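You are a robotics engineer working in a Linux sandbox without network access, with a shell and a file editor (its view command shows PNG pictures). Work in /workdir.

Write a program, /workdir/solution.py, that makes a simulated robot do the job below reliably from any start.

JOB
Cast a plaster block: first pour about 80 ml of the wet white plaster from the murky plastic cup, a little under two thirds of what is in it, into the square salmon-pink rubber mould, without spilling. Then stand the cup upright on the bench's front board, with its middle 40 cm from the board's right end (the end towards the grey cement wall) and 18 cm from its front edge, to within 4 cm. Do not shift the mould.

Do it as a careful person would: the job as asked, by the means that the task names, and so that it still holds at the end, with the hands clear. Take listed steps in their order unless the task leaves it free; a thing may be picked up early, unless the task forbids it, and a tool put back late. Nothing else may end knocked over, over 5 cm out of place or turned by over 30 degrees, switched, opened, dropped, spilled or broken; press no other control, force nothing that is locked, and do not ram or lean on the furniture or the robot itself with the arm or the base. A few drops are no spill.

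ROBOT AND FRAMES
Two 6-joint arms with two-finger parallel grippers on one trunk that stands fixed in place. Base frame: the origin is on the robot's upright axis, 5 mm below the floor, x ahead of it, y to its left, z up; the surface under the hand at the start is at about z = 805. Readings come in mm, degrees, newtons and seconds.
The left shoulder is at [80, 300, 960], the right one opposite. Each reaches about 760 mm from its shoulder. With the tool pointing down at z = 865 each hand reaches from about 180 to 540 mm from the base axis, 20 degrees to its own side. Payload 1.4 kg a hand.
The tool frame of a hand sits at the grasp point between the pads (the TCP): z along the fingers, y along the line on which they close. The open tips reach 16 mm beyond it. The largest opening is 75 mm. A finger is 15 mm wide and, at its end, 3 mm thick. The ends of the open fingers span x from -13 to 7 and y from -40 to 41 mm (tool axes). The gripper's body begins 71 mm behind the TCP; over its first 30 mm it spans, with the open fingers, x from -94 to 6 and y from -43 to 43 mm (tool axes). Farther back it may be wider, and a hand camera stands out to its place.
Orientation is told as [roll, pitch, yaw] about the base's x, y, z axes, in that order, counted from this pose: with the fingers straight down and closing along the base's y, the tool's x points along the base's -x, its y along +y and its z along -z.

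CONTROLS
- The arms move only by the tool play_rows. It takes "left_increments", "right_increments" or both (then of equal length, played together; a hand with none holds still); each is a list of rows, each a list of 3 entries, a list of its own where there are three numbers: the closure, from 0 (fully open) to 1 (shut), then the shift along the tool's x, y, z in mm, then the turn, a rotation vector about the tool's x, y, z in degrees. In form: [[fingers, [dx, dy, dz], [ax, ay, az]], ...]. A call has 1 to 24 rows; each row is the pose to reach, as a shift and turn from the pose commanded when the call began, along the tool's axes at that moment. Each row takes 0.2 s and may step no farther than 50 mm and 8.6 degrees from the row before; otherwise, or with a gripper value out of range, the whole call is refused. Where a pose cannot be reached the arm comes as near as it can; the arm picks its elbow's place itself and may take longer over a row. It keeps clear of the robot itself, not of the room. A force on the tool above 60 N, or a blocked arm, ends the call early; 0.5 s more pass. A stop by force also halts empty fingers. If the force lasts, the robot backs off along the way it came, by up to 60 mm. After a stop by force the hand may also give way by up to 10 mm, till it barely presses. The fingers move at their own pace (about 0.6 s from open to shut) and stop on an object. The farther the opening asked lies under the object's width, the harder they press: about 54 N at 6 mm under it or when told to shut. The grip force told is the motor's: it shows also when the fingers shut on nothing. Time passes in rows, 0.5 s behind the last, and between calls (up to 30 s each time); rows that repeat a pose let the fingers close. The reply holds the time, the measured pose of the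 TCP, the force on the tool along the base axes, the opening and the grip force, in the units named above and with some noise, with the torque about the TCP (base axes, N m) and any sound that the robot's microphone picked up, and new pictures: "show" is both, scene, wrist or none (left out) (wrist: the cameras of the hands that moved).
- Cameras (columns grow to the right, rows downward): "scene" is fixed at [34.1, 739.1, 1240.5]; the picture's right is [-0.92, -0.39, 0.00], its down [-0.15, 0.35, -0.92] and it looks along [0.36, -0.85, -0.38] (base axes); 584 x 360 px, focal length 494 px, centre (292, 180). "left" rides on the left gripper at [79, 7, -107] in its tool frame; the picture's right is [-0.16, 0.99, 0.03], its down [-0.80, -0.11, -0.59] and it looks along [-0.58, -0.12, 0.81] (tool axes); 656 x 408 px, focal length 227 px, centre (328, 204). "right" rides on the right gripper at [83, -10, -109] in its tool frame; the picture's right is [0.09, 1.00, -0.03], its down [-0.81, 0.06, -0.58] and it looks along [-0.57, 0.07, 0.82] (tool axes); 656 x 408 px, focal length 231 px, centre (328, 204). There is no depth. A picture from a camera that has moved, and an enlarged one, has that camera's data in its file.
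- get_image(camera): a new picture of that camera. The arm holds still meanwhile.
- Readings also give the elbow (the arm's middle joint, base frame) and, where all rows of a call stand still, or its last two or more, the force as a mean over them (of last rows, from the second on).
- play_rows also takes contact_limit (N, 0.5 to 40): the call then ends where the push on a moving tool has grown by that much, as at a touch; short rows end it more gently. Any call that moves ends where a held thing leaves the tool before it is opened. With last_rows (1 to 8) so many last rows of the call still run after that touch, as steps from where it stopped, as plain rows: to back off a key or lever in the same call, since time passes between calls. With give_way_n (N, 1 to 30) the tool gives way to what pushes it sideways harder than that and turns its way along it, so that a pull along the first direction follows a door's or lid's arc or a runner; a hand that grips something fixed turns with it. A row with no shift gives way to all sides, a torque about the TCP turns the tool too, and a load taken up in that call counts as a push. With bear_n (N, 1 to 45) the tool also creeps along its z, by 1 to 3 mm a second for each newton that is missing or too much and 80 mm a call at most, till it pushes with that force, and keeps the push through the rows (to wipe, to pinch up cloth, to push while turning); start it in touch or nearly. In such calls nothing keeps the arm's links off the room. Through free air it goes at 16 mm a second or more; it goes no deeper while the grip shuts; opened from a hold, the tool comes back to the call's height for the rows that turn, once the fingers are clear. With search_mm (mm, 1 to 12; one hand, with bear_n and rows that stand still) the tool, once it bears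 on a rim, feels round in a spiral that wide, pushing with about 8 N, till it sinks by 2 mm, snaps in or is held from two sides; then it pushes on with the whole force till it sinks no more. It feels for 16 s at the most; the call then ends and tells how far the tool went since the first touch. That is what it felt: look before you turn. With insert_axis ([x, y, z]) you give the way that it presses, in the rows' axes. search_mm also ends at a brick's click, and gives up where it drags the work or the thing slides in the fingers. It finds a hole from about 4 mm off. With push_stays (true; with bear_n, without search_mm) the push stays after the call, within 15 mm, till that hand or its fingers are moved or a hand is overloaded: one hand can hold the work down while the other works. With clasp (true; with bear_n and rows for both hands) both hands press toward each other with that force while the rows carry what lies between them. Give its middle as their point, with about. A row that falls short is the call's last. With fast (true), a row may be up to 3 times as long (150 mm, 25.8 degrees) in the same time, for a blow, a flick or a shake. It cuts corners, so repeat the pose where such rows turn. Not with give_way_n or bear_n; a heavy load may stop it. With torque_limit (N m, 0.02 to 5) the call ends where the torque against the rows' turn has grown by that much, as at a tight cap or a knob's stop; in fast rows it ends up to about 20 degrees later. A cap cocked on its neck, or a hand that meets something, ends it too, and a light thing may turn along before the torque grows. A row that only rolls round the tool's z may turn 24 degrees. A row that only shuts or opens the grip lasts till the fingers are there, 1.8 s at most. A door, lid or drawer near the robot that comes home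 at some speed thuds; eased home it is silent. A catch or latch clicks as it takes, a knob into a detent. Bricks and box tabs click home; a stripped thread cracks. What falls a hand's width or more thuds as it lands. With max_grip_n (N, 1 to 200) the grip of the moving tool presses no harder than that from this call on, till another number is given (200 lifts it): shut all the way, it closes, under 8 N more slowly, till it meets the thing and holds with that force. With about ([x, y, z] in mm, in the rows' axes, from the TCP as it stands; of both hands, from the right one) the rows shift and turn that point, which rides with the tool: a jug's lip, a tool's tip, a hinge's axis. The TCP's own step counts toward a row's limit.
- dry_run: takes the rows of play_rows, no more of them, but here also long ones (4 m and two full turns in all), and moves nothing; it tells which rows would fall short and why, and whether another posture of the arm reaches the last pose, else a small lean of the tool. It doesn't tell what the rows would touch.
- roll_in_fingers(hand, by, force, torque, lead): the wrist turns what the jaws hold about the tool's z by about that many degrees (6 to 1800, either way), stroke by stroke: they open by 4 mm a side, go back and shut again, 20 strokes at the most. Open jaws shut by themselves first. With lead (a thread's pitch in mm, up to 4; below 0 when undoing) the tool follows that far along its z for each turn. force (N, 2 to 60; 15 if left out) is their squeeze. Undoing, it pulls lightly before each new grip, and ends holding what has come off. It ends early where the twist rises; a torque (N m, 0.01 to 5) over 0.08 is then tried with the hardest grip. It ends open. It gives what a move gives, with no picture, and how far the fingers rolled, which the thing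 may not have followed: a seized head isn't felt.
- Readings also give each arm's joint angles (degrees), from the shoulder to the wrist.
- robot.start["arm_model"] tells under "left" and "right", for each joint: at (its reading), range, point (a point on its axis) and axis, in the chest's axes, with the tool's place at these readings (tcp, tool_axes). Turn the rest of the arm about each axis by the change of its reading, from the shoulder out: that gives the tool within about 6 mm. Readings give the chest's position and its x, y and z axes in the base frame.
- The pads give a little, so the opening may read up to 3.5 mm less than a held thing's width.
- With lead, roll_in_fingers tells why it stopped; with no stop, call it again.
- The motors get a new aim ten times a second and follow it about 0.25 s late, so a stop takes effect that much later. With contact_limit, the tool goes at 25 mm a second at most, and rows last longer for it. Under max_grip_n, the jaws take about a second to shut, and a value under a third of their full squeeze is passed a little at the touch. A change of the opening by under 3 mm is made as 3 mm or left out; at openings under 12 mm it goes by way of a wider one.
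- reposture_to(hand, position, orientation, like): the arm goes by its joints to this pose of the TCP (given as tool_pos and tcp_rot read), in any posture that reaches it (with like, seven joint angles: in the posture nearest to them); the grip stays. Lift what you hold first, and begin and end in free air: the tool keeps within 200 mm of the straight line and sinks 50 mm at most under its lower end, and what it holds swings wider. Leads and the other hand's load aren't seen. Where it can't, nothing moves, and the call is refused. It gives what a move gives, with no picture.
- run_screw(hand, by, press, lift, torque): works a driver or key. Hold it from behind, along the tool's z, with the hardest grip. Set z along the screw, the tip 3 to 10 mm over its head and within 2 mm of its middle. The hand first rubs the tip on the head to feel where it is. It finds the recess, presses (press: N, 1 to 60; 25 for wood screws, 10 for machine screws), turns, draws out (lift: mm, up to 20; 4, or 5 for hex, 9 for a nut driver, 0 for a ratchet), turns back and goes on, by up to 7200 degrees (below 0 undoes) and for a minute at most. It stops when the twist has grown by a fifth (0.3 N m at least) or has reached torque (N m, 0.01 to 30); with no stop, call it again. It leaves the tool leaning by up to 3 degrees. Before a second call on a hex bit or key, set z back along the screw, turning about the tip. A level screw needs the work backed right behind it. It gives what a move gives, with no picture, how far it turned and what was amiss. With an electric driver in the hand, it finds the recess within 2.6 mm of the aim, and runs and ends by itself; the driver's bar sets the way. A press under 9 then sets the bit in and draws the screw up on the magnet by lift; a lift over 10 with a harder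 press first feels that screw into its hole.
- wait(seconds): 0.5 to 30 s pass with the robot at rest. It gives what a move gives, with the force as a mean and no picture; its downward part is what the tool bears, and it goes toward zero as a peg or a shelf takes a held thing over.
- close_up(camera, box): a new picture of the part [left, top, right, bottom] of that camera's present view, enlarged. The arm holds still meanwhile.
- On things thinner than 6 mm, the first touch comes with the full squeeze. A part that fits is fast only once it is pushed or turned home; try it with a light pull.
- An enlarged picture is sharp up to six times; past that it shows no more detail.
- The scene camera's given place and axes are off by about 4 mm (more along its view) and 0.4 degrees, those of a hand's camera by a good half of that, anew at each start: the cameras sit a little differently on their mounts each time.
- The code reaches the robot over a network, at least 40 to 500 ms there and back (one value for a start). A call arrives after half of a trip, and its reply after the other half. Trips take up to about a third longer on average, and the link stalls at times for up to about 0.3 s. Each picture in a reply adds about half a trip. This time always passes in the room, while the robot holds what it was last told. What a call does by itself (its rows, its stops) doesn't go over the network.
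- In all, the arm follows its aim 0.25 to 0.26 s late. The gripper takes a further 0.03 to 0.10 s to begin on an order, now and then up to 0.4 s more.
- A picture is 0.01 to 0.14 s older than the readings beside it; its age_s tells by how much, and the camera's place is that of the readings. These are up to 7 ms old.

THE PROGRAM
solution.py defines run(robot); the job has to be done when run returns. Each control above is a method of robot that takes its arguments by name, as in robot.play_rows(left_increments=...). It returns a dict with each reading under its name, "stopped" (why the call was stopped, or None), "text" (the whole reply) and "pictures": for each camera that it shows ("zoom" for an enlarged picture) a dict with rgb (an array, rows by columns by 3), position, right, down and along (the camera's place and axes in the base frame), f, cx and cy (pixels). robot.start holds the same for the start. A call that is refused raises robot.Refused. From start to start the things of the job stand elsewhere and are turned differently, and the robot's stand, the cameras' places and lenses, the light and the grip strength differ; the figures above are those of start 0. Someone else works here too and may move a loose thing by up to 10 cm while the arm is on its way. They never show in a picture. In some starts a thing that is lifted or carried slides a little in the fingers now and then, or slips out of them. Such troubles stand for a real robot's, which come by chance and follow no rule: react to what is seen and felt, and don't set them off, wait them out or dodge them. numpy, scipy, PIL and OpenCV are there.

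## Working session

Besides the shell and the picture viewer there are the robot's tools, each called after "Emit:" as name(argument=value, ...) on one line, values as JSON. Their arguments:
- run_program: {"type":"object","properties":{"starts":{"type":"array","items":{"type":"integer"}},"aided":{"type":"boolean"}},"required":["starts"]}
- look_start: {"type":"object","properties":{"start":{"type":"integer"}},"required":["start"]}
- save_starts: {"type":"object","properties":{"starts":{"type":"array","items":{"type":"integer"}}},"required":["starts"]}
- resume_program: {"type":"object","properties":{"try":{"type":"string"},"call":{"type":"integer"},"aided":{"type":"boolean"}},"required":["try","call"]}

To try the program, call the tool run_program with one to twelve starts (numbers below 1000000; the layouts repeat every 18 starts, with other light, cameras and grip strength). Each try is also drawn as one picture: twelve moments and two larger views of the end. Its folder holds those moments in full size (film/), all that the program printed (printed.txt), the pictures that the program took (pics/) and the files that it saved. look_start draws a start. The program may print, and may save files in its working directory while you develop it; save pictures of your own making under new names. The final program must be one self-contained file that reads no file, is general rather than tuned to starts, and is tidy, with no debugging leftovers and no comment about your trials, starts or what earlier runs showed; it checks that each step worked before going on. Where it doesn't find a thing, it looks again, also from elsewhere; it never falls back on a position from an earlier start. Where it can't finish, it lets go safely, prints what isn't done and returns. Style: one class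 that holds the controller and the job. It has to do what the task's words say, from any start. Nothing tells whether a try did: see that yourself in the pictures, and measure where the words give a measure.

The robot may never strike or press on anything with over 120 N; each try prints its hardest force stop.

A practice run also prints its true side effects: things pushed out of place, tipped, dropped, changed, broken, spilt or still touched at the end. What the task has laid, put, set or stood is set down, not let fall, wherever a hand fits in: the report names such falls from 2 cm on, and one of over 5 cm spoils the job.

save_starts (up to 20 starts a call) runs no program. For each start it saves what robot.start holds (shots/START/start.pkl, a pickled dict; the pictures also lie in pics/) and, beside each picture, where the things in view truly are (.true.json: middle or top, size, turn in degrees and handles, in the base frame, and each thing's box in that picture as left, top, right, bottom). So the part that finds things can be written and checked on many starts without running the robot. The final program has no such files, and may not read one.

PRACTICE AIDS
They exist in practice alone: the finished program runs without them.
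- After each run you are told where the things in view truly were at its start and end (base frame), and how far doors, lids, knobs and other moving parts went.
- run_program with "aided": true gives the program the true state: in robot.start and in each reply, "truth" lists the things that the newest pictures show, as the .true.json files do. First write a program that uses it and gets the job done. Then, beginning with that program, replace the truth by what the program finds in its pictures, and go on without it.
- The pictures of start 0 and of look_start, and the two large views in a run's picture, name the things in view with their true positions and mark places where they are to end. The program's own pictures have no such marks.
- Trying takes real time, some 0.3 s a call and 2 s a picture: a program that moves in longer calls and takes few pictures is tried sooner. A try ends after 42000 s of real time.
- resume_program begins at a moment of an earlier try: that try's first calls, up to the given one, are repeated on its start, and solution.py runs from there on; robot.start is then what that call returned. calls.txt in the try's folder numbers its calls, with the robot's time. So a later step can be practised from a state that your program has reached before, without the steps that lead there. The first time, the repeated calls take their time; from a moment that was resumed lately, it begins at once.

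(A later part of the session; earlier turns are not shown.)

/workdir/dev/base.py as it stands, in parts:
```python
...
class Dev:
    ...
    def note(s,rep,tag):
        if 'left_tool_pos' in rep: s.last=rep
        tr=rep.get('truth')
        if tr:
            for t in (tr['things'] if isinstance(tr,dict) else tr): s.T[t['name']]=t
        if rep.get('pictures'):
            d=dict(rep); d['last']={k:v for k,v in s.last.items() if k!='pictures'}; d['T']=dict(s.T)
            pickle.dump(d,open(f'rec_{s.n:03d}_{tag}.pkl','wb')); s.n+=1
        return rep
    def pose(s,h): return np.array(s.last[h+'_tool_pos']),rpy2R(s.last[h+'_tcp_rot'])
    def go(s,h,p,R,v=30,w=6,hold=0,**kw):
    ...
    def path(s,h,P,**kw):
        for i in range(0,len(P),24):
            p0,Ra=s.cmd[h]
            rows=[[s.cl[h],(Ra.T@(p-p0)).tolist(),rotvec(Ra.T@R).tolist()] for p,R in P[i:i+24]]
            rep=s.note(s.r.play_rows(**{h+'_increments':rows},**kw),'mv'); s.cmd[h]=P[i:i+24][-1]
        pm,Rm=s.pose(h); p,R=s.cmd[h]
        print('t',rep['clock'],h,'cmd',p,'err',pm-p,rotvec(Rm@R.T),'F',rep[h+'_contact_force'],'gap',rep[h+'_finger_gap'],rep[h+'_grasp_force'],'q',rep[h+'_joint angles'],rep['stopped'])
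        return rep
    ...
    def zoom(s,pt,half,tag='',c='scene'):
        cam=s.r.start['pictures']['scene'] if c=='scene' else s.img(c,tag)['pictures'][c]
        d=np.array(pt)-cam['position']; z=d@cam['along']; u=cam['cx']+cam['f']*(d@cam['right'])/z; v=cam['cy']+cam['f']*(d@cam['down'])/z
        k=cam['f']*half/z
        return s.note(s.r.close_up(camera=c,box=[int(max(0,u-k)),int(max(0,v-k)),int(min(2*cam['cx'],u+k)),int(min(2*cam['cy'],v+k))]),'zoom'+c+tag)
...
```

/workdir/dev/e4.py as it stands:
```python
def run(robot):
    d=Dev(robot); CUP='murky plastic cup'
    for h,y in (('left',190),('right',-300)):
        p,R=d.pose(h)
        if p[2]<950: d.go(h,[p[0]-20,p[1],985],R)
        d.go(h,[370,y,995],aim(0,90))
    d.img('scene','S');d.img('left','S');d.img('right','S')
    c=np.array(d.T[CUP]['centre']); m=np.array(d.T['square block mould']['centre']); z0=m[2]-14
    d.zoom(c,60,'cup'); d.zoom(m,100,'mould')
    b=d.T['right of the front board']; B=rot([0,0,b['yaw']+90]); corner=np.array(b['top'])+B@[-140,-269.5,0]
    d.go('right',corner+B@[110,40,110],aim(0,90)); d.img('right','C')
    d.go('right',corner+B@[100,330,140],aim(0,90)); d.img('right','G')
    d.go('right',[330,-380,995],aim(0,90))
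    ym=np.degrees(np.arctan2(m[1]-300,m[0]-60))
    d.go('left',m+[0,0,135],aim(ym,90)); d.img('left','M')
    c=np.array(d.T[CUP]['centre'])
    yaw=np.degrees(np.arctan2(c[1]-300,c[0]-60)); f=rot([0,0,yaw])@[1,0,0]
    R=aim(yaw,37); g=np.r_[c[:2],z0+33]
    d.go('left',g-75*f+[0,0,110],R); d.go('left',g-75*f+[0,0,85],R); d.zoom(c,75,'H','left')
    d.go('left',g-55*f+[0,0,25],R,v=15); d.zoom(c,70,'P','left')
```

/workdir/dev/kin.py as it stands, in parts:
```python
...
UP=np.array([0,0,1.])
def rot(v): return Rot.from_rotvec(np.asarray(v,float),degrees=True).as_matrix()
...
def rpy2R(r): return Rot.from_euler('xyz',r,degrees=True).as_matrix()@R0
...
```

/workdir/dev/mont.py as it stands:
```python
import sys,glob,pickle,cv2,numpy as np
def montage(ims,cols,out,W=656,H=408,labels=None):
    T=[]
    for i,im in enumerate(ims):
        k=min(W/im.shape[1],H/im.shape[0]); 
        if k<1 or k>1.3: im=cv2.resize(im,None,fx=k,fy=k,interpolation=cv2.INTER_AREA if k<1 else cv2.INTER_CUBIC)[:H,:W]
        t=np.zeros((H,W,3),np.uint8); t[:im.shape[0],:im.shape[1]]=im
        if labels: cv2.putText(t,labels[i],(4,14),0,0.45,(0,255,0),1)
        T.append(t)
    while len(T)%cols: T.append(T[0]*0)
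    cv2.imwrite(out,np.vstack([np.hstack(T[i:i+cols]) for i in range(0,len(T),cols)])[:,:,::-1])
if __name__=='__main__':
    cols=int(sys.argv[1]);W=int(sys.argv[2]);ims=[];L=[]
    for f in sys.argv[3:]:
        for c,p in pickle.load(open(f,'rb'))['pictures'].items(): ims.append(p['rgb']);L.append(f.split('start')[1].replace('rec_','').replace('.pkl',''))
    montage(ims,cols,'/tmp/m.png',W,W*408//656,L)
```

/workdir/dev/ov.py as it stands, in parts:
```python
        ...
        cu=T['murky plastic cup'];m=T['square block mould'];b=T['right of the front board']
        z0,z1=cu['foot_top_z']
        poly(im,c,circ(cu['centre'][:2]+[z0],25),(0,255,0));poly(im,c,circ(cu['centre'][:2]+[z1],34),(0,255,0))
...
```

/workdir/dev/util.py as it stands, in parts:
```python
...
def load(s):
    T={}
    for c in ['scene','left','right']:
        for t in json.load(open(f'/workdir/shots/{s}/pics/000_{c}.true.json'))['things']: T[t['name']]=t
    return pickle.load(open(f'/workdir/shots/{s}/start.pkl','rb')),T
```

```bash
cd /workdir/dev; cat > vis.py <<'EOF'
from types import SimpleNamespace as Record
import cv2
import numpy as np
from scipy import ndimage
from kin import rot,rotvec,UP,rpy2R

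CUP_HEIGHT, CUP_FOOT, CUP_TAPER, CUP_LIP = 85.0, 24.0, 0.106, 34.2
CUP_WALL, CUP_FLOOR = 1.0, 2.0
MOULD_HALF, MOULD_WALL, MOULD_HEIGHT = 65.0, 8.0, 28.0
LIGHT, OLIVE, RED = 0, 1, 2

def unit(v):
    v = np.asarray(v, float)
    return v / np.maximum(np.linalg.norm(v, axis=-1, keepdims=True), 1e-9)

def make_view(picture):
    r, g, b = np.moveaxis(np.log(picture["rgb"].astype(np.float32) + 10), 2, 0)
    return Record(eye=np.array(picture["position"], float),
                  axes=np.array([picture["right"], picture["down"], picture["along"]], float),
                  f=picture["f"], centre=np.array([picture["cx"], picture["cy"]]) - 0.5,
                  colour=np.dstack([(r + g + b) / 3, 2 * g - r - b, r - g]), rgb=picture["rgb"],
                  free=np.ones(r.shape, np.uint8))

def project(view, points):
    local = (points - view.eye) @ view.axes.T
    return view.centre + view.f * local[..., :2] / np.maximum(local[..., 2:], 1.0)

def sample(image, pixels):
    flat = np.clip(pixels.reshape(-1, 2), -9, 9999).astype(np.float32)
    grid = np.resize(flat, (len(flat) // 1000 + 1, 1000, 2))
    found = cv2.remap(image, grid, None, cv2.INTER_LINEAR)
    return found.reshape((-1,) + image.shape[2:])[:len(flat)].reshape(pixels.shape[:-1] + image.shape[2:])

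def mask_gripper(view, tcp, axes, gap):
    parts = [[(x, y, z) for x in (-94, 8) for y in (-70, 70) for z in (-66, -100)],
             [(x, y, z) for x in (-94, 0) for y in (-55, 55) for z in (-90, -150)]]
    for side in (-1, 1):
        parts.append([(x, side * (gap / 2 + y), 18) for x in (-13, 7) for y in (0, 5)]
                     + [(x, side * (gap / 2 + y), -71) for x in (-94, 10) for y in (0, 38)])
    for part in parts:
        hull = cv2.convexHull(project(view, tcp + np.array(part) @ axes.T).round().astype(np.int32))
        cv2.fillConvexPoly(view.free, hull, 0)

def cup_radius(height):
    return CUP_FOOT + CUP_TAPER * height

def contrast(view, image, inner, outer, limit):
    inner, outer = project(view, inner), project(view, outer)
    seen = sample(view.free, inner) * sample(view.free, outer)
    return np.clip((sample(image, inner) - sample(image, outer)) / limit, -1, 1) * seen, seen

def cup_scores(view, feet):
    image = cv2.GaussianBlur(view.colour[..., OLIVE], (0, 0), 1.3)
    away = unit((feet - view.eye) * [1, 1, 0])[:, None]
    side = np.cross(UP, away)
    pairs = [((0, s * (cup_radius(h) - 7), h), (0, s * (cup_radius(h) + 7), h)) for s in (-1, 1) for h in range(10, 80, 11)]
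    pairs += [((-18, s, 8), (-32, 1.5 * s, -5)) for s in (-12, 0, 12)]
    pairs += [((24, s, 79), (42, 1.4 * s, 93)) for s in (-15, 0, 15)]
    inner, outer = (feet[:, None] + c[:, :1] * away + c[:, 1:2] * side + c[:, 2:] * UP for c in np.swapaxes(pairs, 0, 1))
    step, seen = contrast(view, image, inner, outer, 0.08)
    return (step - 0.3 * seen).mean(1) / 0.7

def salmon(view):
    return view.colour @ np.float32([0.25, -0.5, 1.0])

def mould_scores(view, feet, yaws):
    image = cv2.GaussianBlur(salmon(view), (0, 0), 0.9)
    ring = np.array([rot(UP * turn) @ [1, t, 0] for turn in range(0, 360, 90) for t in np.linspace(-0.85, 0.85, 5)])
    scores = []
    for yaw in yaws:
        turned = ring @ rot(UP * yaw).T
        inner = feet[:, None] + turned * (MOULD_HALF - MOULD_WALL / 2) + UP * MOULD_HEIGHT
        outer = feet[:, None] + turned * (MOULD_HALF + 12)
        normal = np.repeat(turned[2::5], 5, 0)
        outer[..., 2] += MOULD_HEIGHT * (((view.eye - outer) * normal).sum(-1) < 0)
        step, seen = contrast(view, image, inner, outer, 0.2)
        scores.append((step - 0.3 * seen).mean(1) / 0.7)
    return np.array(scores)
EOF
cat > data.py <<'EOF'
import glob,pickle,os
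from vis import *
np.set_printoptions(precision=1,suppress=True,linewidth=200)
CUP='murky plastic cup';MOULD='square block mould';BOARD='right of the front board'
def rec(run,pat,i=0):
    f=sorted(glob.glob(f'{run}/rec_*_{pat}.pkl'))[i]; d=pickle.load(open(f,'rb'))
    v=make_view(list(d['pictures'].values())[0]); v.T=d['T']; v.last=d['last']; v.name=f.split('start')[1].replace('rec_','')[:-4]
    for h in('left','right'):
        if h in os.path.basename(f):
            v.tcp=np.array(d['last'][h+'_tool_pos']); v.R=rpy2R(d['last'][h+'_tcp_rot'])
            mask_gripper(v,v.tcp,v.R,d['last'][h+'_finger_gap'])
    return v
def runs(p): return sorted(glob.glob(f'/workdir/runs/{p}_start*'),key=lambda s:int(s.split('start')[1]))
def foot(t): return np.r_[t['centre'][:2],t['foot_top_z'][0]]
EOF
cat > t1.py <<'EOF'
from data import *
import time,util
X,Y=np.meshgrid(np.arange(230,640,5.),np.arange(-300,480,5.),indexing='ij'); F=np.c_[X.ravel(),Y.ravel(),np.full(X.size,801.)]
def test(v):
    out=''
    for s,t in((cup_scores(v,F),CUP),(mould_scores(v,F,range(0,90,10)).max(0),MOULD)):
        d=np.linalg.norm(F[:,:2]-foot(v.T[t])[:2],axis=1); i=np.argmax(np.where(d<50,s,-9))
        out+=f' {s[i]:5.2f}/{s[d>80].max():4.2f} e{d[i]:3.0f}'+('!' if s[i]<=s[d>80].max() else ' ')
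    return out
t=time.time()
for r in runs('007'): print(r[-2:],' | '.join(test(rec(r,c+'S')) for c in('scene','left','right')))
print((time.time()-t)/36)
o=[]
for s in range(12,36):
    d,T=util.load(s);v=make_view(d['pictures']['scene']);v.T=T;o.append(f'{s}'+test(v))
for i in range(0,24,3): print(' | '.join(o[i:i+3]))
from mont import montage
ims=[]
for r in runs('007')[6:9]:
    for p in('leftS','rightC','zoomleftH','zoomleftP'):
        v=rec(r,p); im=v.rgb.copy(); im[cv2.Canny(v.free*255,9,9)>0]=(0,255,0); ims.append(im)
montage(ims,4,'/tmp/m.png',450,280)
EOF
python3 t1.py
```

```text
t0   1.00/0.50 e  5   0.88/0.27 e 11  |   0.83/0.24 e  8   0.84/0.12 e  9  |   0.95/0.32 e 30   0.18/0.37 e  6!
t1   0.95/0.55 e 20   0.71/0.14 e 21  |   0.93/0.77 e 17   0.47/0.14 e  9  |   0.93/0.57 e  5   0.34/0.19 e 13 
t2   0.58/0.42 e 17   0.90/0.40 e 14  |   0.65/0.40 e  4   0.75/0.16 e 19  |   0.35/0.25 e 13   0.36/0.26 e 41 
t3   0.87/0.31 e  6   0.57/0.23 e 30  |   0.79/0.40 e 20   0.63/0.23 e 14  |   0.91/0.42 e 20   0.45/0.29 e 39 
t4   1.00/0.75 e 49   0.40/0.27 e 27  |   0.98/0.51 e 18   0.64/0.16 e 10  |   0.95/0.28 e  7   0.37/0.17 e 33 
t5   1.00/0.49 e 13   0.76/0.27 e 16  |   0.53/0.15 e  8   0.27/0.05 e 15  |   1.00/0.25 e  9   0.31/0.17 e  6 
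t6   1.00/0.48 e 29   0.77/0.45 e 39  |   0.79/0.37 e  8   0.46/0.09 e 14  |   1.00/0.60 e 14   0.18/0.30 e 29!
t7   0.66/0.36 e 35   0.89/0.13 e 12  |   0.50/0.20 e 39   0.62/0.13 e 11  |   0.18/0.21 e 16!  0.41/0.13 e 49 
t8   1.00/0.43 e 12   0.26/0.33 e 27! |   0.59/0.51 e 24   0.43/0.20 e 23  |   1.00/0.38 e 24   0.25/0.23 e 27 
t9   0.94/0.57 e 19   0.77/0.08 e  1  |   0.12/0.29 e 11!  0.62/0.07 e  4  |   0.95/0.53 e 35   0.23/0.18 e 35 
10   0.97/0.42 e 17   0.84/0.31 e 14  |   0.72/0.39 e  5   0.61/0.11 e  9  |   0.71/0.44 e 25   0.40/0.24 e 16 
11   1.00/0.34 e 10   0.68/0.38 e  6  |   0.70/0.50 e 16   0.58/0.13 e 24  |   0.87/0.50 e 25   0.28/0.17 e 15 
0.32594303290049237
12  1.00/0.37 e 29   0.63/0.19 e 36  | 13  0.52/0.31 e 12   0.60/0.20 e 14  | 14  1.00/0.35 e  6   0.78/0.33 e  6 
15  0.99/0.46 e  4   0.86/0.24 e 15  | 16  0.53/0.43 e 17   0.81/0.53 e 11  | 17  0.96/0.55 e 24   0.63/0.28 e 28 
18  0.02/0.35 e 46!  0.78/0.25 e  6  | 19  0.82/0.34 e 20   0.94/0.17 e 26  | 20  0.85/0.27 e  4   0.71/0.15 e 21 
21  1.00/0.41 e  3   0.42/0.17 e 16  | 22  0.42/0.56 e 48!  0.39/0.30 e 28  | 23  0.83/0.70 e  8   0.76/0.37 e  6 
24  0.99/0.51 e 23   0.77/0.38 e 16  | 25  0.93/0.35 e 21   0.58/0.20 e  1  | 26  1.00/0.63 e  6   0.28/0.35 e 16!
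27  1.00/0.36 e  4   0.39/0.19 e  1  | 28  0.78/0.64 e 17   0.71/0.22 e 14  | 29  0.30/0.21 e 28   1.00/0.18 e 27 
30  0.94/0.63 e  5   0.91/0.30 e 16  | 31  0.89/0.41 e 19   0.72/0.25 e 11  | 32  0.90/0.21 e 17   0.76/0.25 e 16 
33  1.00/0.60 e 10   0.55/0.26 e 11  | 34  0.94/0.35 e  3   0.39/0.31 e 13  | 35  0.95/0.56 e  9   0.73/0.22 e 12 
```

View /tmp/m.png

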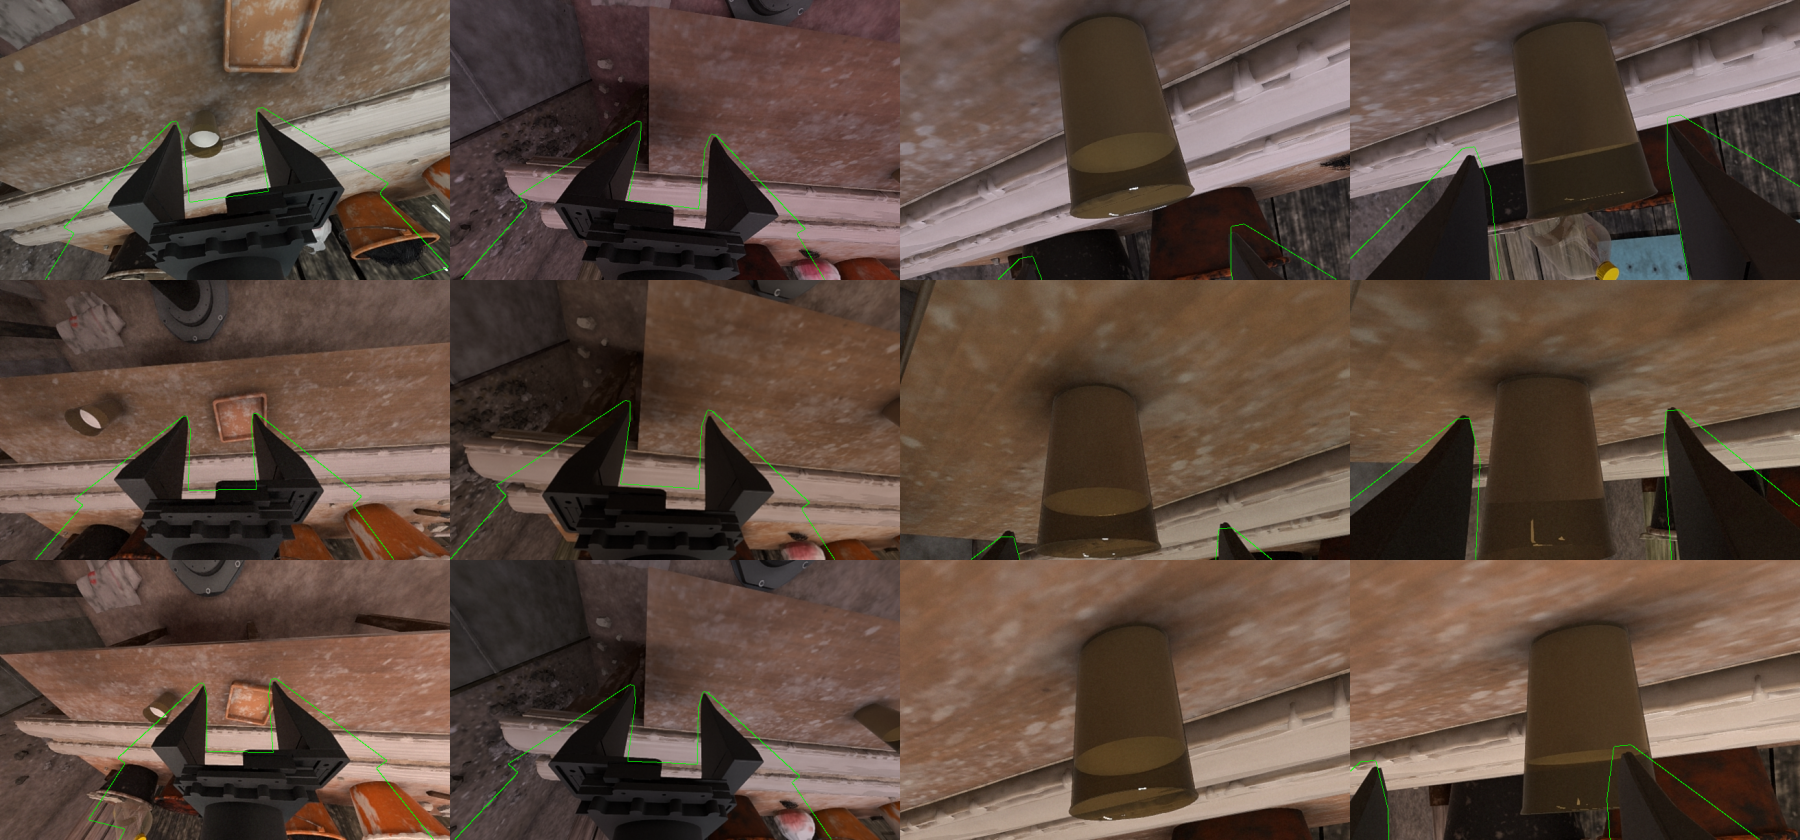

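```bash
cd /workdir/dev; python3 - <<'EOF'
s=open('vis.py').read()
a=s.index('def cup_scores'); b=s.index('def salmon')
s=s[:a]+'''def cup_scores(view, feet, level):
    colour = cv2.GaussianBlur(view.colour, (0, 0), 1.1)
    away = unit((feet - view.eye) * [1, 1, 0])[:, None]
    side = np.cross(UP, away)

    def place(spots):
        spots = np.array(spots, float)
        return feet[:, None] + spots[:, :1] * away + spots[:, 1:2] * side + spots[:, 2:] * UP

    pairs = [((0, s * (cup_radius(h) - 6), h), (0, s * (cup_radius(h) + 7), h)) for s in (-1, 1) for h in range(10, 80, 11)]
    pairs += [((-18, s, 8), (-32, 1.5 * s, -5)) for s in (-10, 10)]
    pairs += [((28, s, 79), (42, 1.4 * s, 93)) for s in (-15, 0, 15)]
    inner, outer = map(place, zip(*pairs))
    wall, seen = contrast(view, colour[..., OLIVE] - 0.3 * colour[..., LIGHT], inner, outer, 0.1)
    wall = (wall - 0.3 * seen).mean(1) / 0.7
    above = (level + CUP_HEIGHT) / 2 + 2
    pairs = [((16, s, level), (28, 1.4 * s, above)) for s in (-10, 0, 10)]
    pairs += [((16, s, level), (-25, s, level / 2)) for s in (-10, 10)]
    pairs += [((14, 1.2 * s, level), (10, 3.1 * s, above)) for s in (-10, 10)]
    inner, outer = map(place, zip(*pairs))
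    ray = view.eye - inner
    at_rim = inner + ray * (CUP_HEIGHT - level) / np.maximum(ray[..., 2:], 1) - feet[:, None]
    direct = np.linalg.norm(at_rim[..., :2], axis=-1) < CUP_LIP - 2
    plaster, seen = contrast(view, colour[..., LIGHT], inner, outer, np.where(direct, 0.7, 0.15))
    return 0.6 * wall + 0.4 * ((plaster - 0.3 * seen) * np.where(direct, 1.5, 0.7)).mean(1) / 0.7

'''+s[b:]
s=s.replace('''+ [(x, side * (gap / 2 + y), -71) for x in (-94, 10) for y in (0, 38)])''','''+ [(x, side * (gap / 2 + y), -62) for x in (-94, 7) for y in (0, 33)])''').replace('for x in (-94, 8) for y in (-70, 70) for z in (-66, -100)','for x in (-94, 7) for y in (-60, 60) for z in (-62, -85)').replace('for x in (-94, 0) for y in (-55, 55) for z in (-90, -150)','for x in (-94, 0) for y in (-45, 45) for z in (-80, -150)')
s+='''
def upright_frame(axis, towards):
    side = unit(np.cross(axis, towards))
    return np.array([np.cross(side, axis), side, axis])

def chords(points):
    return np.stack([points[:-1], points[1:]], 1)

def arc(radius, height, start, end, count):
    angle = np.linspace(start, end, count + 1)
    radius = radius * (1 + (angle[1] - angle[0]) ** 2 / 12)
    return chords(np.c_[radius * np.cos(angle), radius * np.sin(angle), np.full(count + 1, height)])

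def cup_edges(view, cup):
    frame = upright_frame(cup.axis, view.eye - cup.foot)
    reach, _, height = frame @ (view.eye - cup.foot)
    limb = np.arccos(min(cup_radius(height) / reach, 0.95))
    near, far = (-limb, limb), (limb, 2 * np.pi - limb)
    heights = np.linspace(4, CUP_HEIGHT - 7, 8)
    sides = [chords(np.c_[cup_radius(heights) * np.cos(limb), s * cup_radius(heights) * np.sin(limb), heights]) for s in (-1, 1)]
    outline, inside = (far, near) if height > CUP_HEIGHT else (near, far)
    middle = [0, 0, CUP_HEIGHT / 2]
    groups = [(np.vstack(sides), middle, (0, 1, 0)),
              (arc(CUP_FOOT, 0.3, *(near if height > 0 else far), 6), middle, (0, 1, 0)),
              (arc(CUP_LIP, CUP_HEIGHT, *outline, 8), middle, (0, 1, 0)),
              (arc(CUP_LIP, CUP_HEIGHT, *inside, 8), middle, (-1, 0, 0))]
    return [(cup.foot + pieces @ frame, cup.foot + np.array(spot) @ frame, sign) for pieces, spot, sign in groups]

def edge_evidence(view, groups, reach, blur):
    pieces = np.vstack([g[0] for g in groups])
    inside, signs = (np.vstack([np.broadcast_to(g[k], (len(g[0]), 3)) for g in groups]) for k in (1, 2))
    ends = project(view, pieces)
    middle, along = ends.mean(1), ends[:, 1] - ends[:, 0]
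    normal = unit(along[:, ::-1] * [1, -1])
    normal *= np.where(((middle - project(view, inside)) * normal).sum(1) < 0, -1, 1)[:, None]
    step = blur / 2.5
    count = int(reach / step) + 30
    offsets = np.arange(-count, count + 1) * step
    spots = (middle[:, None, None] + offsets[:, None, None] * normal[:, None, None]
             + np.linspace(-0.48, 0.48, 24)[:, None] * along[:, None, None])
    colour = cv2.GaussianBlur(view.colour, (0, 0), step) if step > 0.8 else view.colour
    drop = -ndimage.gaussian_filter1d(sample(colour, spots).mean(2), 2.5, axis=1, order=1) * 6.3
    seen = ndimage.minimum_filter1d(sample(view.free, spots).min(2), 11, axis=1) > 0
    seen[:, [0, -1]] = False
    if seen.sum() < 50:
        return pieces.mean(1), normal, step, np.zeros(seen.shape), seen
    clutter = 1.5 * np.median(np.abs(drop[seen]), axis=0) + 0.003
    drop /= clutter
    strength = np.log1p((drop ** 2).sum(-1) / 4)
    strength = 2.5 * np.tanh(strength / 2.5) + 0.8 * np.tanh((drop * signs[:, None]).sum(-1) / 3)
    usual = (strength * seen).sum(1, keepdims=True) / np.maximum(seen.sum(1, keepdims=True), 1)
    return pieces.mean(1), normal, step, np.where(seen, strength - usual, 0.3), seen

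def moved(thing, change):
    turn = rot(change[3:])
    middle = thing.foot + thing.axis * thing.height / 2
    return Record(foot=middle + change[:3] + turn @ (thing.foot - middle), axis=turn @ thing.axis,
                  front=turn @ thing.front, height=thing.height)

def fit(view, thing, edges, spread):
    random = np.random.default_rng(0)
    spread = np.array(spread, float) + 1e-3
    total = np.zeros(6)
    scale = view.f / max((thing.foot - view.eye) @ view.axes[2], 60)
    width = max(spread[:3].max(), 4)
    for share, blur in ((1, width / 5), (0.5, width / 10), (0.25, 0.4), (0.08, 0.3)):
        spots, normal, step, table, seen = edge_evidence(view, edges(view, thing), 3 * share * width * scale, max(blur * scale, 1.0))
        middle = thing.foot + thing.axis * thing.height / 2
        motions = [np.broadcast_to(e, spots.shape) for e in np.eye(3)] + [np.cross(np.radians(e), spots - middle) for e in np.eye(3)]
        slopes = np.array([((project(view, spots + m / 2) - project(view, spots - m / 2)) * normal).sum(1) for m in motions]) / step
        rows, zero = np.arange(len(table)), table.shape[1] // 2
        mean, scatter = np.zeros(6), np.diag((share * spread) ** 2)
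        for _ in range(10):
            tries = random.multivariate_normal(mean, scatter, 1500)
            tries[0] = mean
            at = np.clip(zero + tries @ slopes, 0, 2 * zero - 1e-3)
            low = at.astype(int)
            found = table[rows, low] * (1 + low - at) + table[rows, low + 1] * (at - low)
            best = np.argsort(0.5 * (((total + tries) / spread) ** 2).sum(1) - found.sum(1))[:40]
            mean, scatter = tries[best[:10]].mean(0), 1.5 * np.cov(tries[best].T) + 1e-8 * np.eye(6)
        total += tries[best[0]]
        thing = moved(thing, tries[best[0]])
    visible = seen[rows, low[best[0]]]
    thing.seen = visible.mean()
    thing.quality = found[best[0]][visible].mean() if visible.any() else 0.0
    return thing

def mould_edges(view, mould):
    groups = []
    for turn in range(0, 360, 90):
        frame = upright_frame(mould.axis, rot(mould.axis * turn) @ mould.front)
        out = frame[0] @ (view.eye - mould.foot)

        def line(half, height):
            length = np.linspace(-1, 1, 6) * (half - 9)
            return mould.foot + chords(np.c_[np.full(6, half), length, np.full(6, height)]) @ frame

        middle = mould.foot + mould.axis * MOULD_HEIGHT
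        if out > MOULD_HALF + 10:
            groups.append((line(MOULD_HALF - 0.5, 1), middle, (1, 0, 0.5)))
            groups.append((line(MOULD_HALF - MOULD_WALL + 0.5, MOULD_HEIGHT - 0.5), middle, (0, 0, 0)))
        else:
            groups.append((line(MOULD_HALF - 0.7, MOULD_HEIGHT - 0.7), middle, (0.5, 0, 1)))
    return groups

def standing(foot, height, yaw=0):
    return Record(foot=np.array(foot, float), axis=UP, front=rot(UP * yaw)[:, 0], height=height)
'''
open('vis.py','w').write(s)
EOF
sed -i 's/cup_scores(v,F)/cup_scores(v,F,59)/' t1.py; sed -i '/^from mont/,$d' t1.py; python3 t1.py
cat >> data.py <<'EOF'
from mont import montage
def draw(v,groups,crop=True,k=1,gain=1.5):
    im=np.clip(v.rgb*gain,0,255).astype(np.uint8)
    P=np.vstack([project(v,g[0]) for g in groups]); o=np.zeros(2)
    if crop:
        lo=P.reshape(-1,2).min(0);hi=P.reshape(-1,2).max(0);m=0.12*(hi-lo).max()
        lo=np.clip(lo-m,0,[im.shape[1]-9,im.shape[0]-9]).astype(int);hi=np.maximum(hi+m,lo+9).astype(int)
        im=im[lo[1]:hi[1],lo[0]:hi[0]];o=lo;k=330/max(im.shape[:2])
    im=cv2.resize(im,None,fx=k,fy=k,interpolation=cv2.INTER_CUBIC)
    for a,b in (P-o+0.5)*k-0.5:
        a,b=0.65*a+0.35*b,0.35*a+0.65*b
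        cv2.line(im,tuple((a*16).astype(int)),tuple((b*16).astype(int)),(0,255,0),1,cv2.LINE_AA,4)
    return im
EOF
cat > t2.py <<'EOF'
from data import *
import time
ims=[];L=[];t=time.time()
for r in runs('007'):
    o=r[-2:]
    for p in('zoomscenecup','zoomleftH','zoomleftP'):
        v=rec(r,p); f=foot(v.T[CUP]); c=fit(v,standing(f,85),cup_edges,[8,8,8,3,3,0] if 'left' in p else [6,6,6,.5,.5,0])
        o+=f' | q{c.quality:.2f} {c.foot-f} {np.degrees(np.cross(UP,c.axis))[:2]}'
        if p!='zoomscenecup': ims.append(draw(v,cup_edges(v,c)));L.append(v.name)
    print(o)
print((time.time()-t)/36)
montage(ims,8,'/tmp/m.png',230,280,L)
EOF
python3 t2.py
```

```text
t0   0.88/0.28 e  7   0.88/0.27 e 11  |   1.02/0.33 e  9   0.84/0.12 e  9  |   1.17/0.26 e 30   0.18/0.37 e  6!
t1   1.11/0.42 e 10   0.71/0.14 e 21  |   1.20/0.22 e 17   0.47/0.14 e  9  |   1.20/0.28 e 16   0.34/0.19 e 13 
t2   1.08/0.43 e 12   0.90/0.40 e 14  |   1.17/0.20 e 22   0.75/0.16 e 19  |   1.08/0.21 e 24   0.36/0.26 e 41 
t3   0.60/0.28 e 16   0.57/0.23 e 30  |   1.04/0.29 e 24   0.63/0.23 e 14  |   1.20/0.35 e 20   0.45/0.29 e 39 
t4   0.88/0.29 e 27   0.40/0.27 e 27  |   1.15/0.32 e 13   0.64/0.16 e 10  |   1.15/0.29 e  8   0.37/0.17 e 33 
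t5   0.88/0.33 e 14   0.76/0.27 e 16  |   0.57/0.32 e 21   0.27/0.05 e 15  |   1.11/0.25 e  4   0.31/0.17 e  6 
t6   1.20/0.62 e 18   0.77/0.45 e 39  |   1.03/0.31 e 15   0.46/0.09 e 14  |   0.73/0.26 e 15   0.18/0.30 e 29!
t7   0.97/0.26 e  5   0.89/0.13 e 12  |   1.07/0.28 e 11   0.62/0.13 e 11  |   0.95/0.27 e 14   0.41/0.13 e 49 
t8   0.88/0.48 e 19   0.26/0.33 e 27! |   0.92/0.28 e 27   0.43/0.20 e 23  |   1.20/0.45 e 31   0.25/0.23 e 27 
t9   1.20/0.37 e  8   0.77/0.08 e  1  |   0.38/0.17 e 20   0.62/0.07 e  4  |   0.88/0.22 e 18   0.23/0.18 e 35 
10   1.19/0.34 e 21   0.84/0.31 e 14  |   1.02/0.25 e 11   0.61/0.11 e  9  |   1.14/0.37 e 11   0.40/0.24 e 16 
11   0.84/0.37 e  2   0.68/0.38 e  6  |   0.94/0.33 e 26   0.58/0.13 e 24  |   0.86/0.27 e 21   0.28/0.17 e 15 
0.33810460567474365
12  1.20/0.30 e 29   0.63/0.19 e 36  | 13  0.93/0.37 e 12   0.60/0.20 e 14  | 14  0.85/0.32 e  4   0.78/0.33 e  6 
15  0.88/0.34 e  4   0.86/0.24 e 15  | 16  0.60/0.44 e  4   0.81/0.53 e 11  | 17  0.73/0.35 e 39   0.63/0.28 e 28 
18  0.63/0.34 e 10   0.78/0.25 e  6  | 19  1.10/0.26 e 20   0.94/0.17 e 26  | 20  0.75/0.37 e 30   0.71/0.15 e 21 
21  0.82/0.33 e 21   0.42/0.17 e 16  | 22  0.87/0.46 e 34   0.39/0.30 e 28  | 23  0.88/0.43 e  3   0.76/0.37 e  6 
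24  0.77/0.55 e 22   0.77/0.38 e 16  | 25  0.86/0.39 e 32   0.58/0.20 e  1  | 26  0.88/0.34 e  6   0.28/0.35 e 16!
27  1.20/0.52 e  4   0.39/0.19 e  1  | 28  1.17/0.40 e 17   0.71/0.22 e 14  | 29  0.65/0.47 e 23   1.00/0.18 e 27 
30  1.20/0.40 e  5   0.91/0.30 e 16  | 31  0.48/0.31 e 17   0.72/0.25 e 11  | 32  0.70/0.35 e  3   0.76/0.25 e 16 
33  0.88/0.39 e  9   0.55/0.26 e 11  | 34  1.02/0.34 e  7   0.39/0.31 e 13  | 35  0.88/0.47 e  4   0.73/0.22 e 12 
t0 | q1.97 [ 4.3  4.7 -4.7] [ 0.1 -0. ] | q1.85 [-0.8  3.5 -6.4] [1.1 1. ] | q1.16 [ 2.4  1.3 -2.1] [-3.6 -4.7]
t1 | q1.75 [12.4  6.5  3. ] [ 0.1 -0.1] | q1.78 [-0.4 -0.3 -3.8] [-1.1  2. ] | q1.19 [ 3.6 -1.4  0.2] [-6.  -4.2]
t2 | q1.49 [  0.3 -10.6   2.9] [-0.3  0.2] | q1.67 [ 1.4  6.1 -7.9] [0.3 0.9] | q1.29 [ 4.4  7.3 -5.3] [ 0.1 -1.8]
t3 | q1.56 [ 1.8 -0.9 -2.2] [0.  0.5] | q1.89 [  7.9   8.3 -13.1] [2.8 0.8] | q1.56 [  9.3   6.3 -11.9] [2.3 0.2]
t4 | q2.11 [-1.8  0.3  3.6] [-0.1  0.4] | q1.78 [ -0.7 -14.2   4.9] [-1.8 -0.1] | q1.13 [ -0.3 -11.4   6.2] [-3.9 -3.7]
t5 | q2.03 [ 0.  14.   0.3] [0.1 0.1] | q1.87 [ -4.7   4.  -13.4] [0.5 2.5] | q1.29 [ -2.2   3.8 -10.4] [-1.5 -1.5]
t6 | q1.95 [5.4 1.1 3.8] [-0.1 -0. ] | q1.76 [-1. -5. -9.] [-2.   2.5] | q1.53 [ 4.6 -3.1 -5.8] [-4.6 -3.2]
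t7 | q1.64 [ 0.5 -0.3  3. ] [0.2 0.1] | q0.78 [-8.3 -9.2  1.3] [-2.2 -0.9] | q1.02 [ -6.9 -18.6  24.4] [-3.2 -2.4]
t8 | q1.98 [10.8  4.9 -2.7] [ 0.1 -0.2] | q1.95 [ 4.6 -3.5 12.5] [-2.3 -1.4] | q1.89 [ 2.8  0.1 12.2] [-2.2 -0.9]
t9 | q2.01 [2.6 2.1 9.5] [-0.4 -0.2] | q1.59 [ 4.7 -9.  14.4] [-2.5 -1.9] | q1.52 [ 2.8 -7.2 13.1] [-2.3 -1.2]
10 | q1.97 [2.2 2.6 4.1] [0.1 0. ] | q1.79 [ 6.   5.5 -9.9] [0.8 2. ] | q1.18 [10.3  3.4 -5.6] [-3.8 -3.9]
11 | q2.02 [-3.5  2.4  3.9] [0.2 0.2] | q1.90 [ -5.1   3.4 -18.4] [-1.4  4.8] | q1.57 [  2.8   4.8 -14.6] [-4.1 -1.5]
0.057284414768218994
```

View /tmp/m.png

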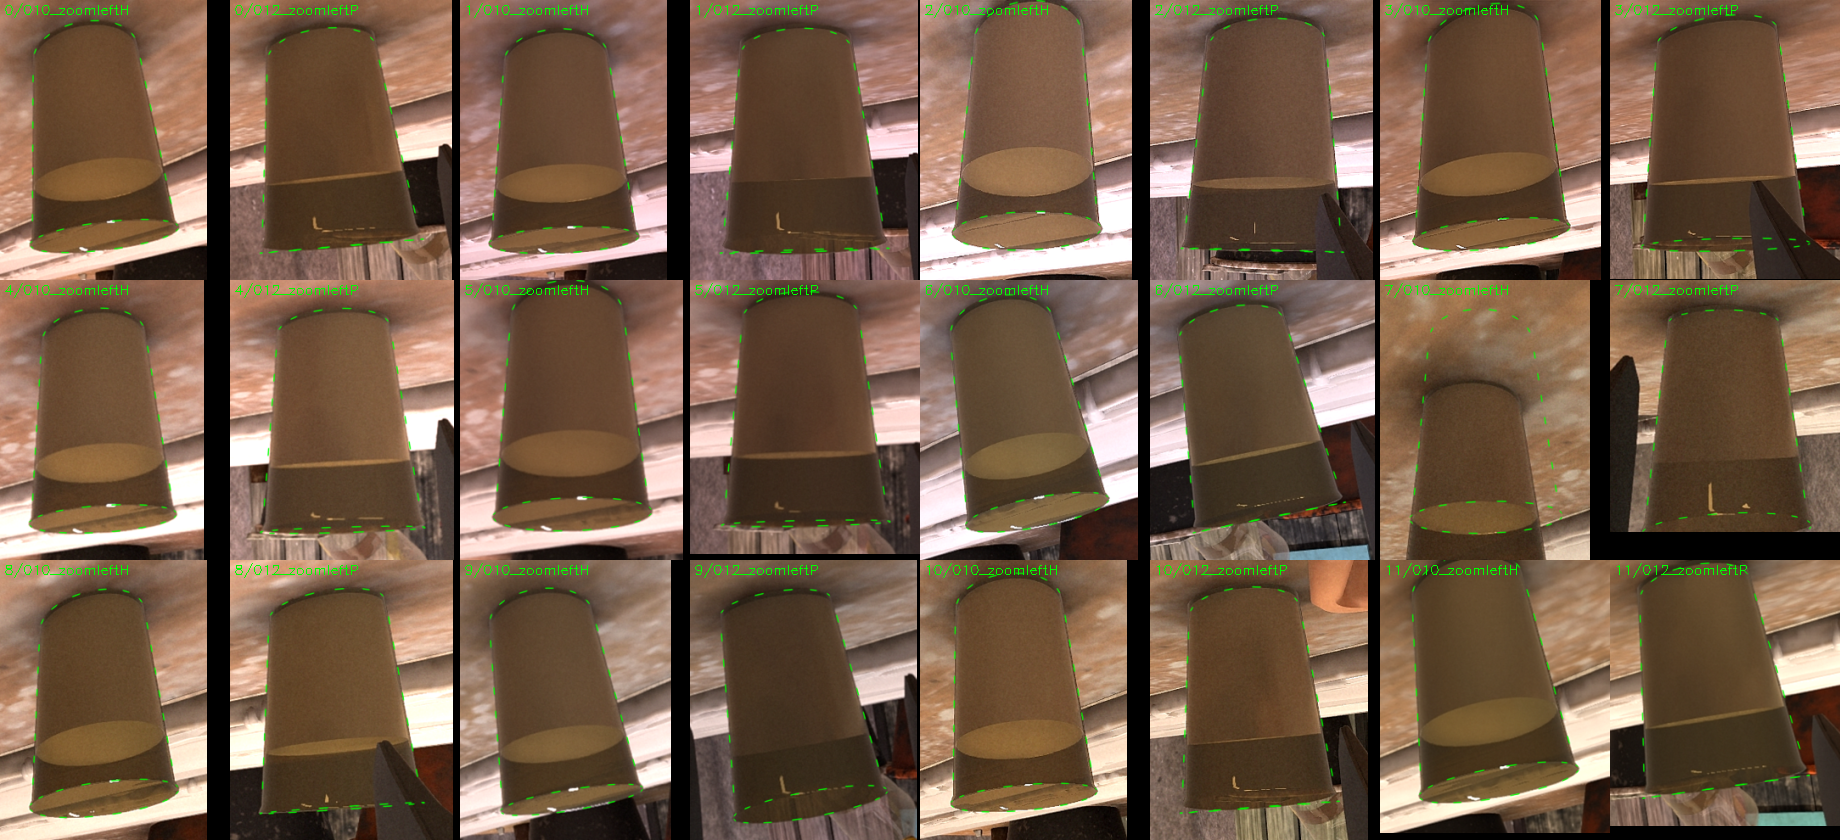

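```bash
cd /workdir/dev; python3 - <<'EOF'
s=open('vis.py').read()
s=s.replace('''              (arc(CUP_LIP, CUP_HEIGHT, *outline, 8), middle, (0, 1, 0)),
              (arc(CUP_LIP, CUP_HEIGHT, *inside, 8), middle, (-1, 0, 0))]
''','''              (arc(CUP_LIP, CUP_HEIGHT, *outline, 8), middle, (0, 1, 0))]
    if abs(height - CUP_HEIGHT) > 0.18 * reach:
        groups.append((arc(CUP_LIP, CUP_HEIGHT, *inside, 8)[1:-1], [0, 0, CUP_HEIGHT], (1, 0, 0)))
''')
s=s.replace("((1, width / 5), (0.5, width / 10), (0.25, 0.4), (0.08, 0.3))","((1, width / 6), (0.4, width / 12), (0.2, 0.4), (0.08, 0.3))")
s=s.replace("for _ in range(10):\n            tries = random.multivariate_normal(mean, scatter, 1500)","for count in [12000] + [1500] * 9:\n            tries = random.multivariate_normal(mean, scatter, count)")
open('vis.py','w').write(s)
EOF
cat > t3.py <<'EOF'
from data import *
ims=[];L=[]
for r in runs('007'):
    o=r[-2:]
    for p in('zoomscenemould','leftS','leftM','leftH'):
        v=rec(r,p); f=foot(v.T[MOULD]); y=v.T[MOULD]['yaw']; c=fit(v,standing(f,28,y),mould_edges,[14,14,14,3,3,3] if 'left' in p else [6,6,6,.5,.5,1])
        o+=f' | q{c.quality:.2f} s{c.seen:.1f} {(c.foot-f).round().astype(int)} {np.degrees(np.cross(UP,c.axis))[:2]}'
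        if int(r.split('start')[1])%2: ims.append(draw(v,mould_edges(v,c),gain=1.1));L.append(v.name)
    print(o)
montage(ims,8,'/tmp/m.png',230,190,L)
EOF
python3 t3.py
```

```text
t0 | q1.31 s1.0 [ 9 -2 -9] [-0.3  0.2] | q1.17 s0.9 [-7 -1  0] [-0.3 -0.1] | q1.41 s1.0 [-4  3  5] [0.2 1.2] | q1.28 s0.2 [ 7  2 -6] [ 1.3 -0.5]
t1 | q1.22 s1.0 [13  8  4] [-0.4 -0.1] | q1.16 s0.9 [ -2   8 -15] [-0.5  0.1] | q1.42 s1.0 [-3  3  2] [-0.8 -0.1] | q0.00 s0.0 [0 0 0] [-0.  0.]
t2 | q1.41 s1.0 [ -1 -11   2] [-0.2 -0.6] | q1.06 s0.8 [  1   6 -19] [ 1.3 -0.3] | q1.15 s0.9 [-6  8  4] [0.4 0.8] | q0.79 s0.1 [-4  4 -8] [0.3 0.4]
t3 | q0.95 s1.0 [-3  4 -5] [-0.6  0. ] | q0.88 s0.8 [  6   2 -19] [-0.8 -1.8] | q1.07 s1.0 [-4 -2 -3] [-0.4  0.4] | q0.00 s0.0 [0 0 0] [-0.  0.]
t4 | q1.08 s1.0 [-4 -4  1] [0.3 0.1] | q0.91 s0.9 [  9 -14 -24] [-0.8 -2. ] | q1.01 s1.0 [ 1 -6 -5] [-0.8 -2. ] | q0.86 s0.1 [0 6 3] [-0.2  0. ]
t5 | q1.11 s1.0 [-9 10 -4] [-0.6  0.2] | q0.82 s1.0 [-10   4   1] [0.5 0.9] | q1.11 s1.0 [-10   5   3] [-0.3  1.2] | q1.28 s0.3 [  2 -25  18] [-0.1 -0.6]
t6 | q1.16 s1.0 [-5 -3 -2] [-0.3  0.1] | q1.39 s0.6 [-10  -5  -3] [-0.3  0.2] | q1.22 s1.0 [-4 -4 -1] [-0.6  2. ] | q0.00 s0.0 [0 0 0] [-0.  0.]
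t7 | q1.20 s1.0 [-9  2 -1] [0.3 0.3] | q1.04 s0.8 [ 17 -11   4] [0.7 1.5] | q1.42 s0.9 [15  1  4] [ 0.8 -2.9] | q0.00 s0.0 [0 0 0] [-0.  0.]
t8 | q1.10 s0.9 [ 2 -3 -9] [0.5 0.6] | q0.81 s0.8 [17 14 11] [-0.6 -0.5] | q0.96 s0.8 [ 12  10 -13] [ 0.6 -1.6] | q1.27 s0.2 [4 3 0] [ 0.  -1.4]
t9 | q1.28 s1.0 [-3 -4  1] [-0.7 -0.4] | q0.89 s0.7 [9 3 0] [ 1.4 -3.5] | q1.22 s1.0 [8 5 0] [ 0.4 -2.8] | q0.00 s0.0 [0 0 0] [-0.  0.]
10 | q1.23 s1.0 [1 2 5] [-0.5 -0.5] | q1.30 s0.9 [-4  8 -1] [-0.3  1.2] | q1.14 s1.0 [-1  7 -2] [1.4 1.3] | q2.13 s0.2 [-3  1 -4] [-0.6  0.6]
11 | q1.22 s1.0 [-12   1  -1] [-0.1 -0.2] | q1.14 s0.9 [-19   7  -5] [0.2 2.1] | q1.37 s1.0 [-10   0   1] [0.1 3.2] | q1.38 s0.3 [ -7   3 -24] [-1.5  1.9]
```

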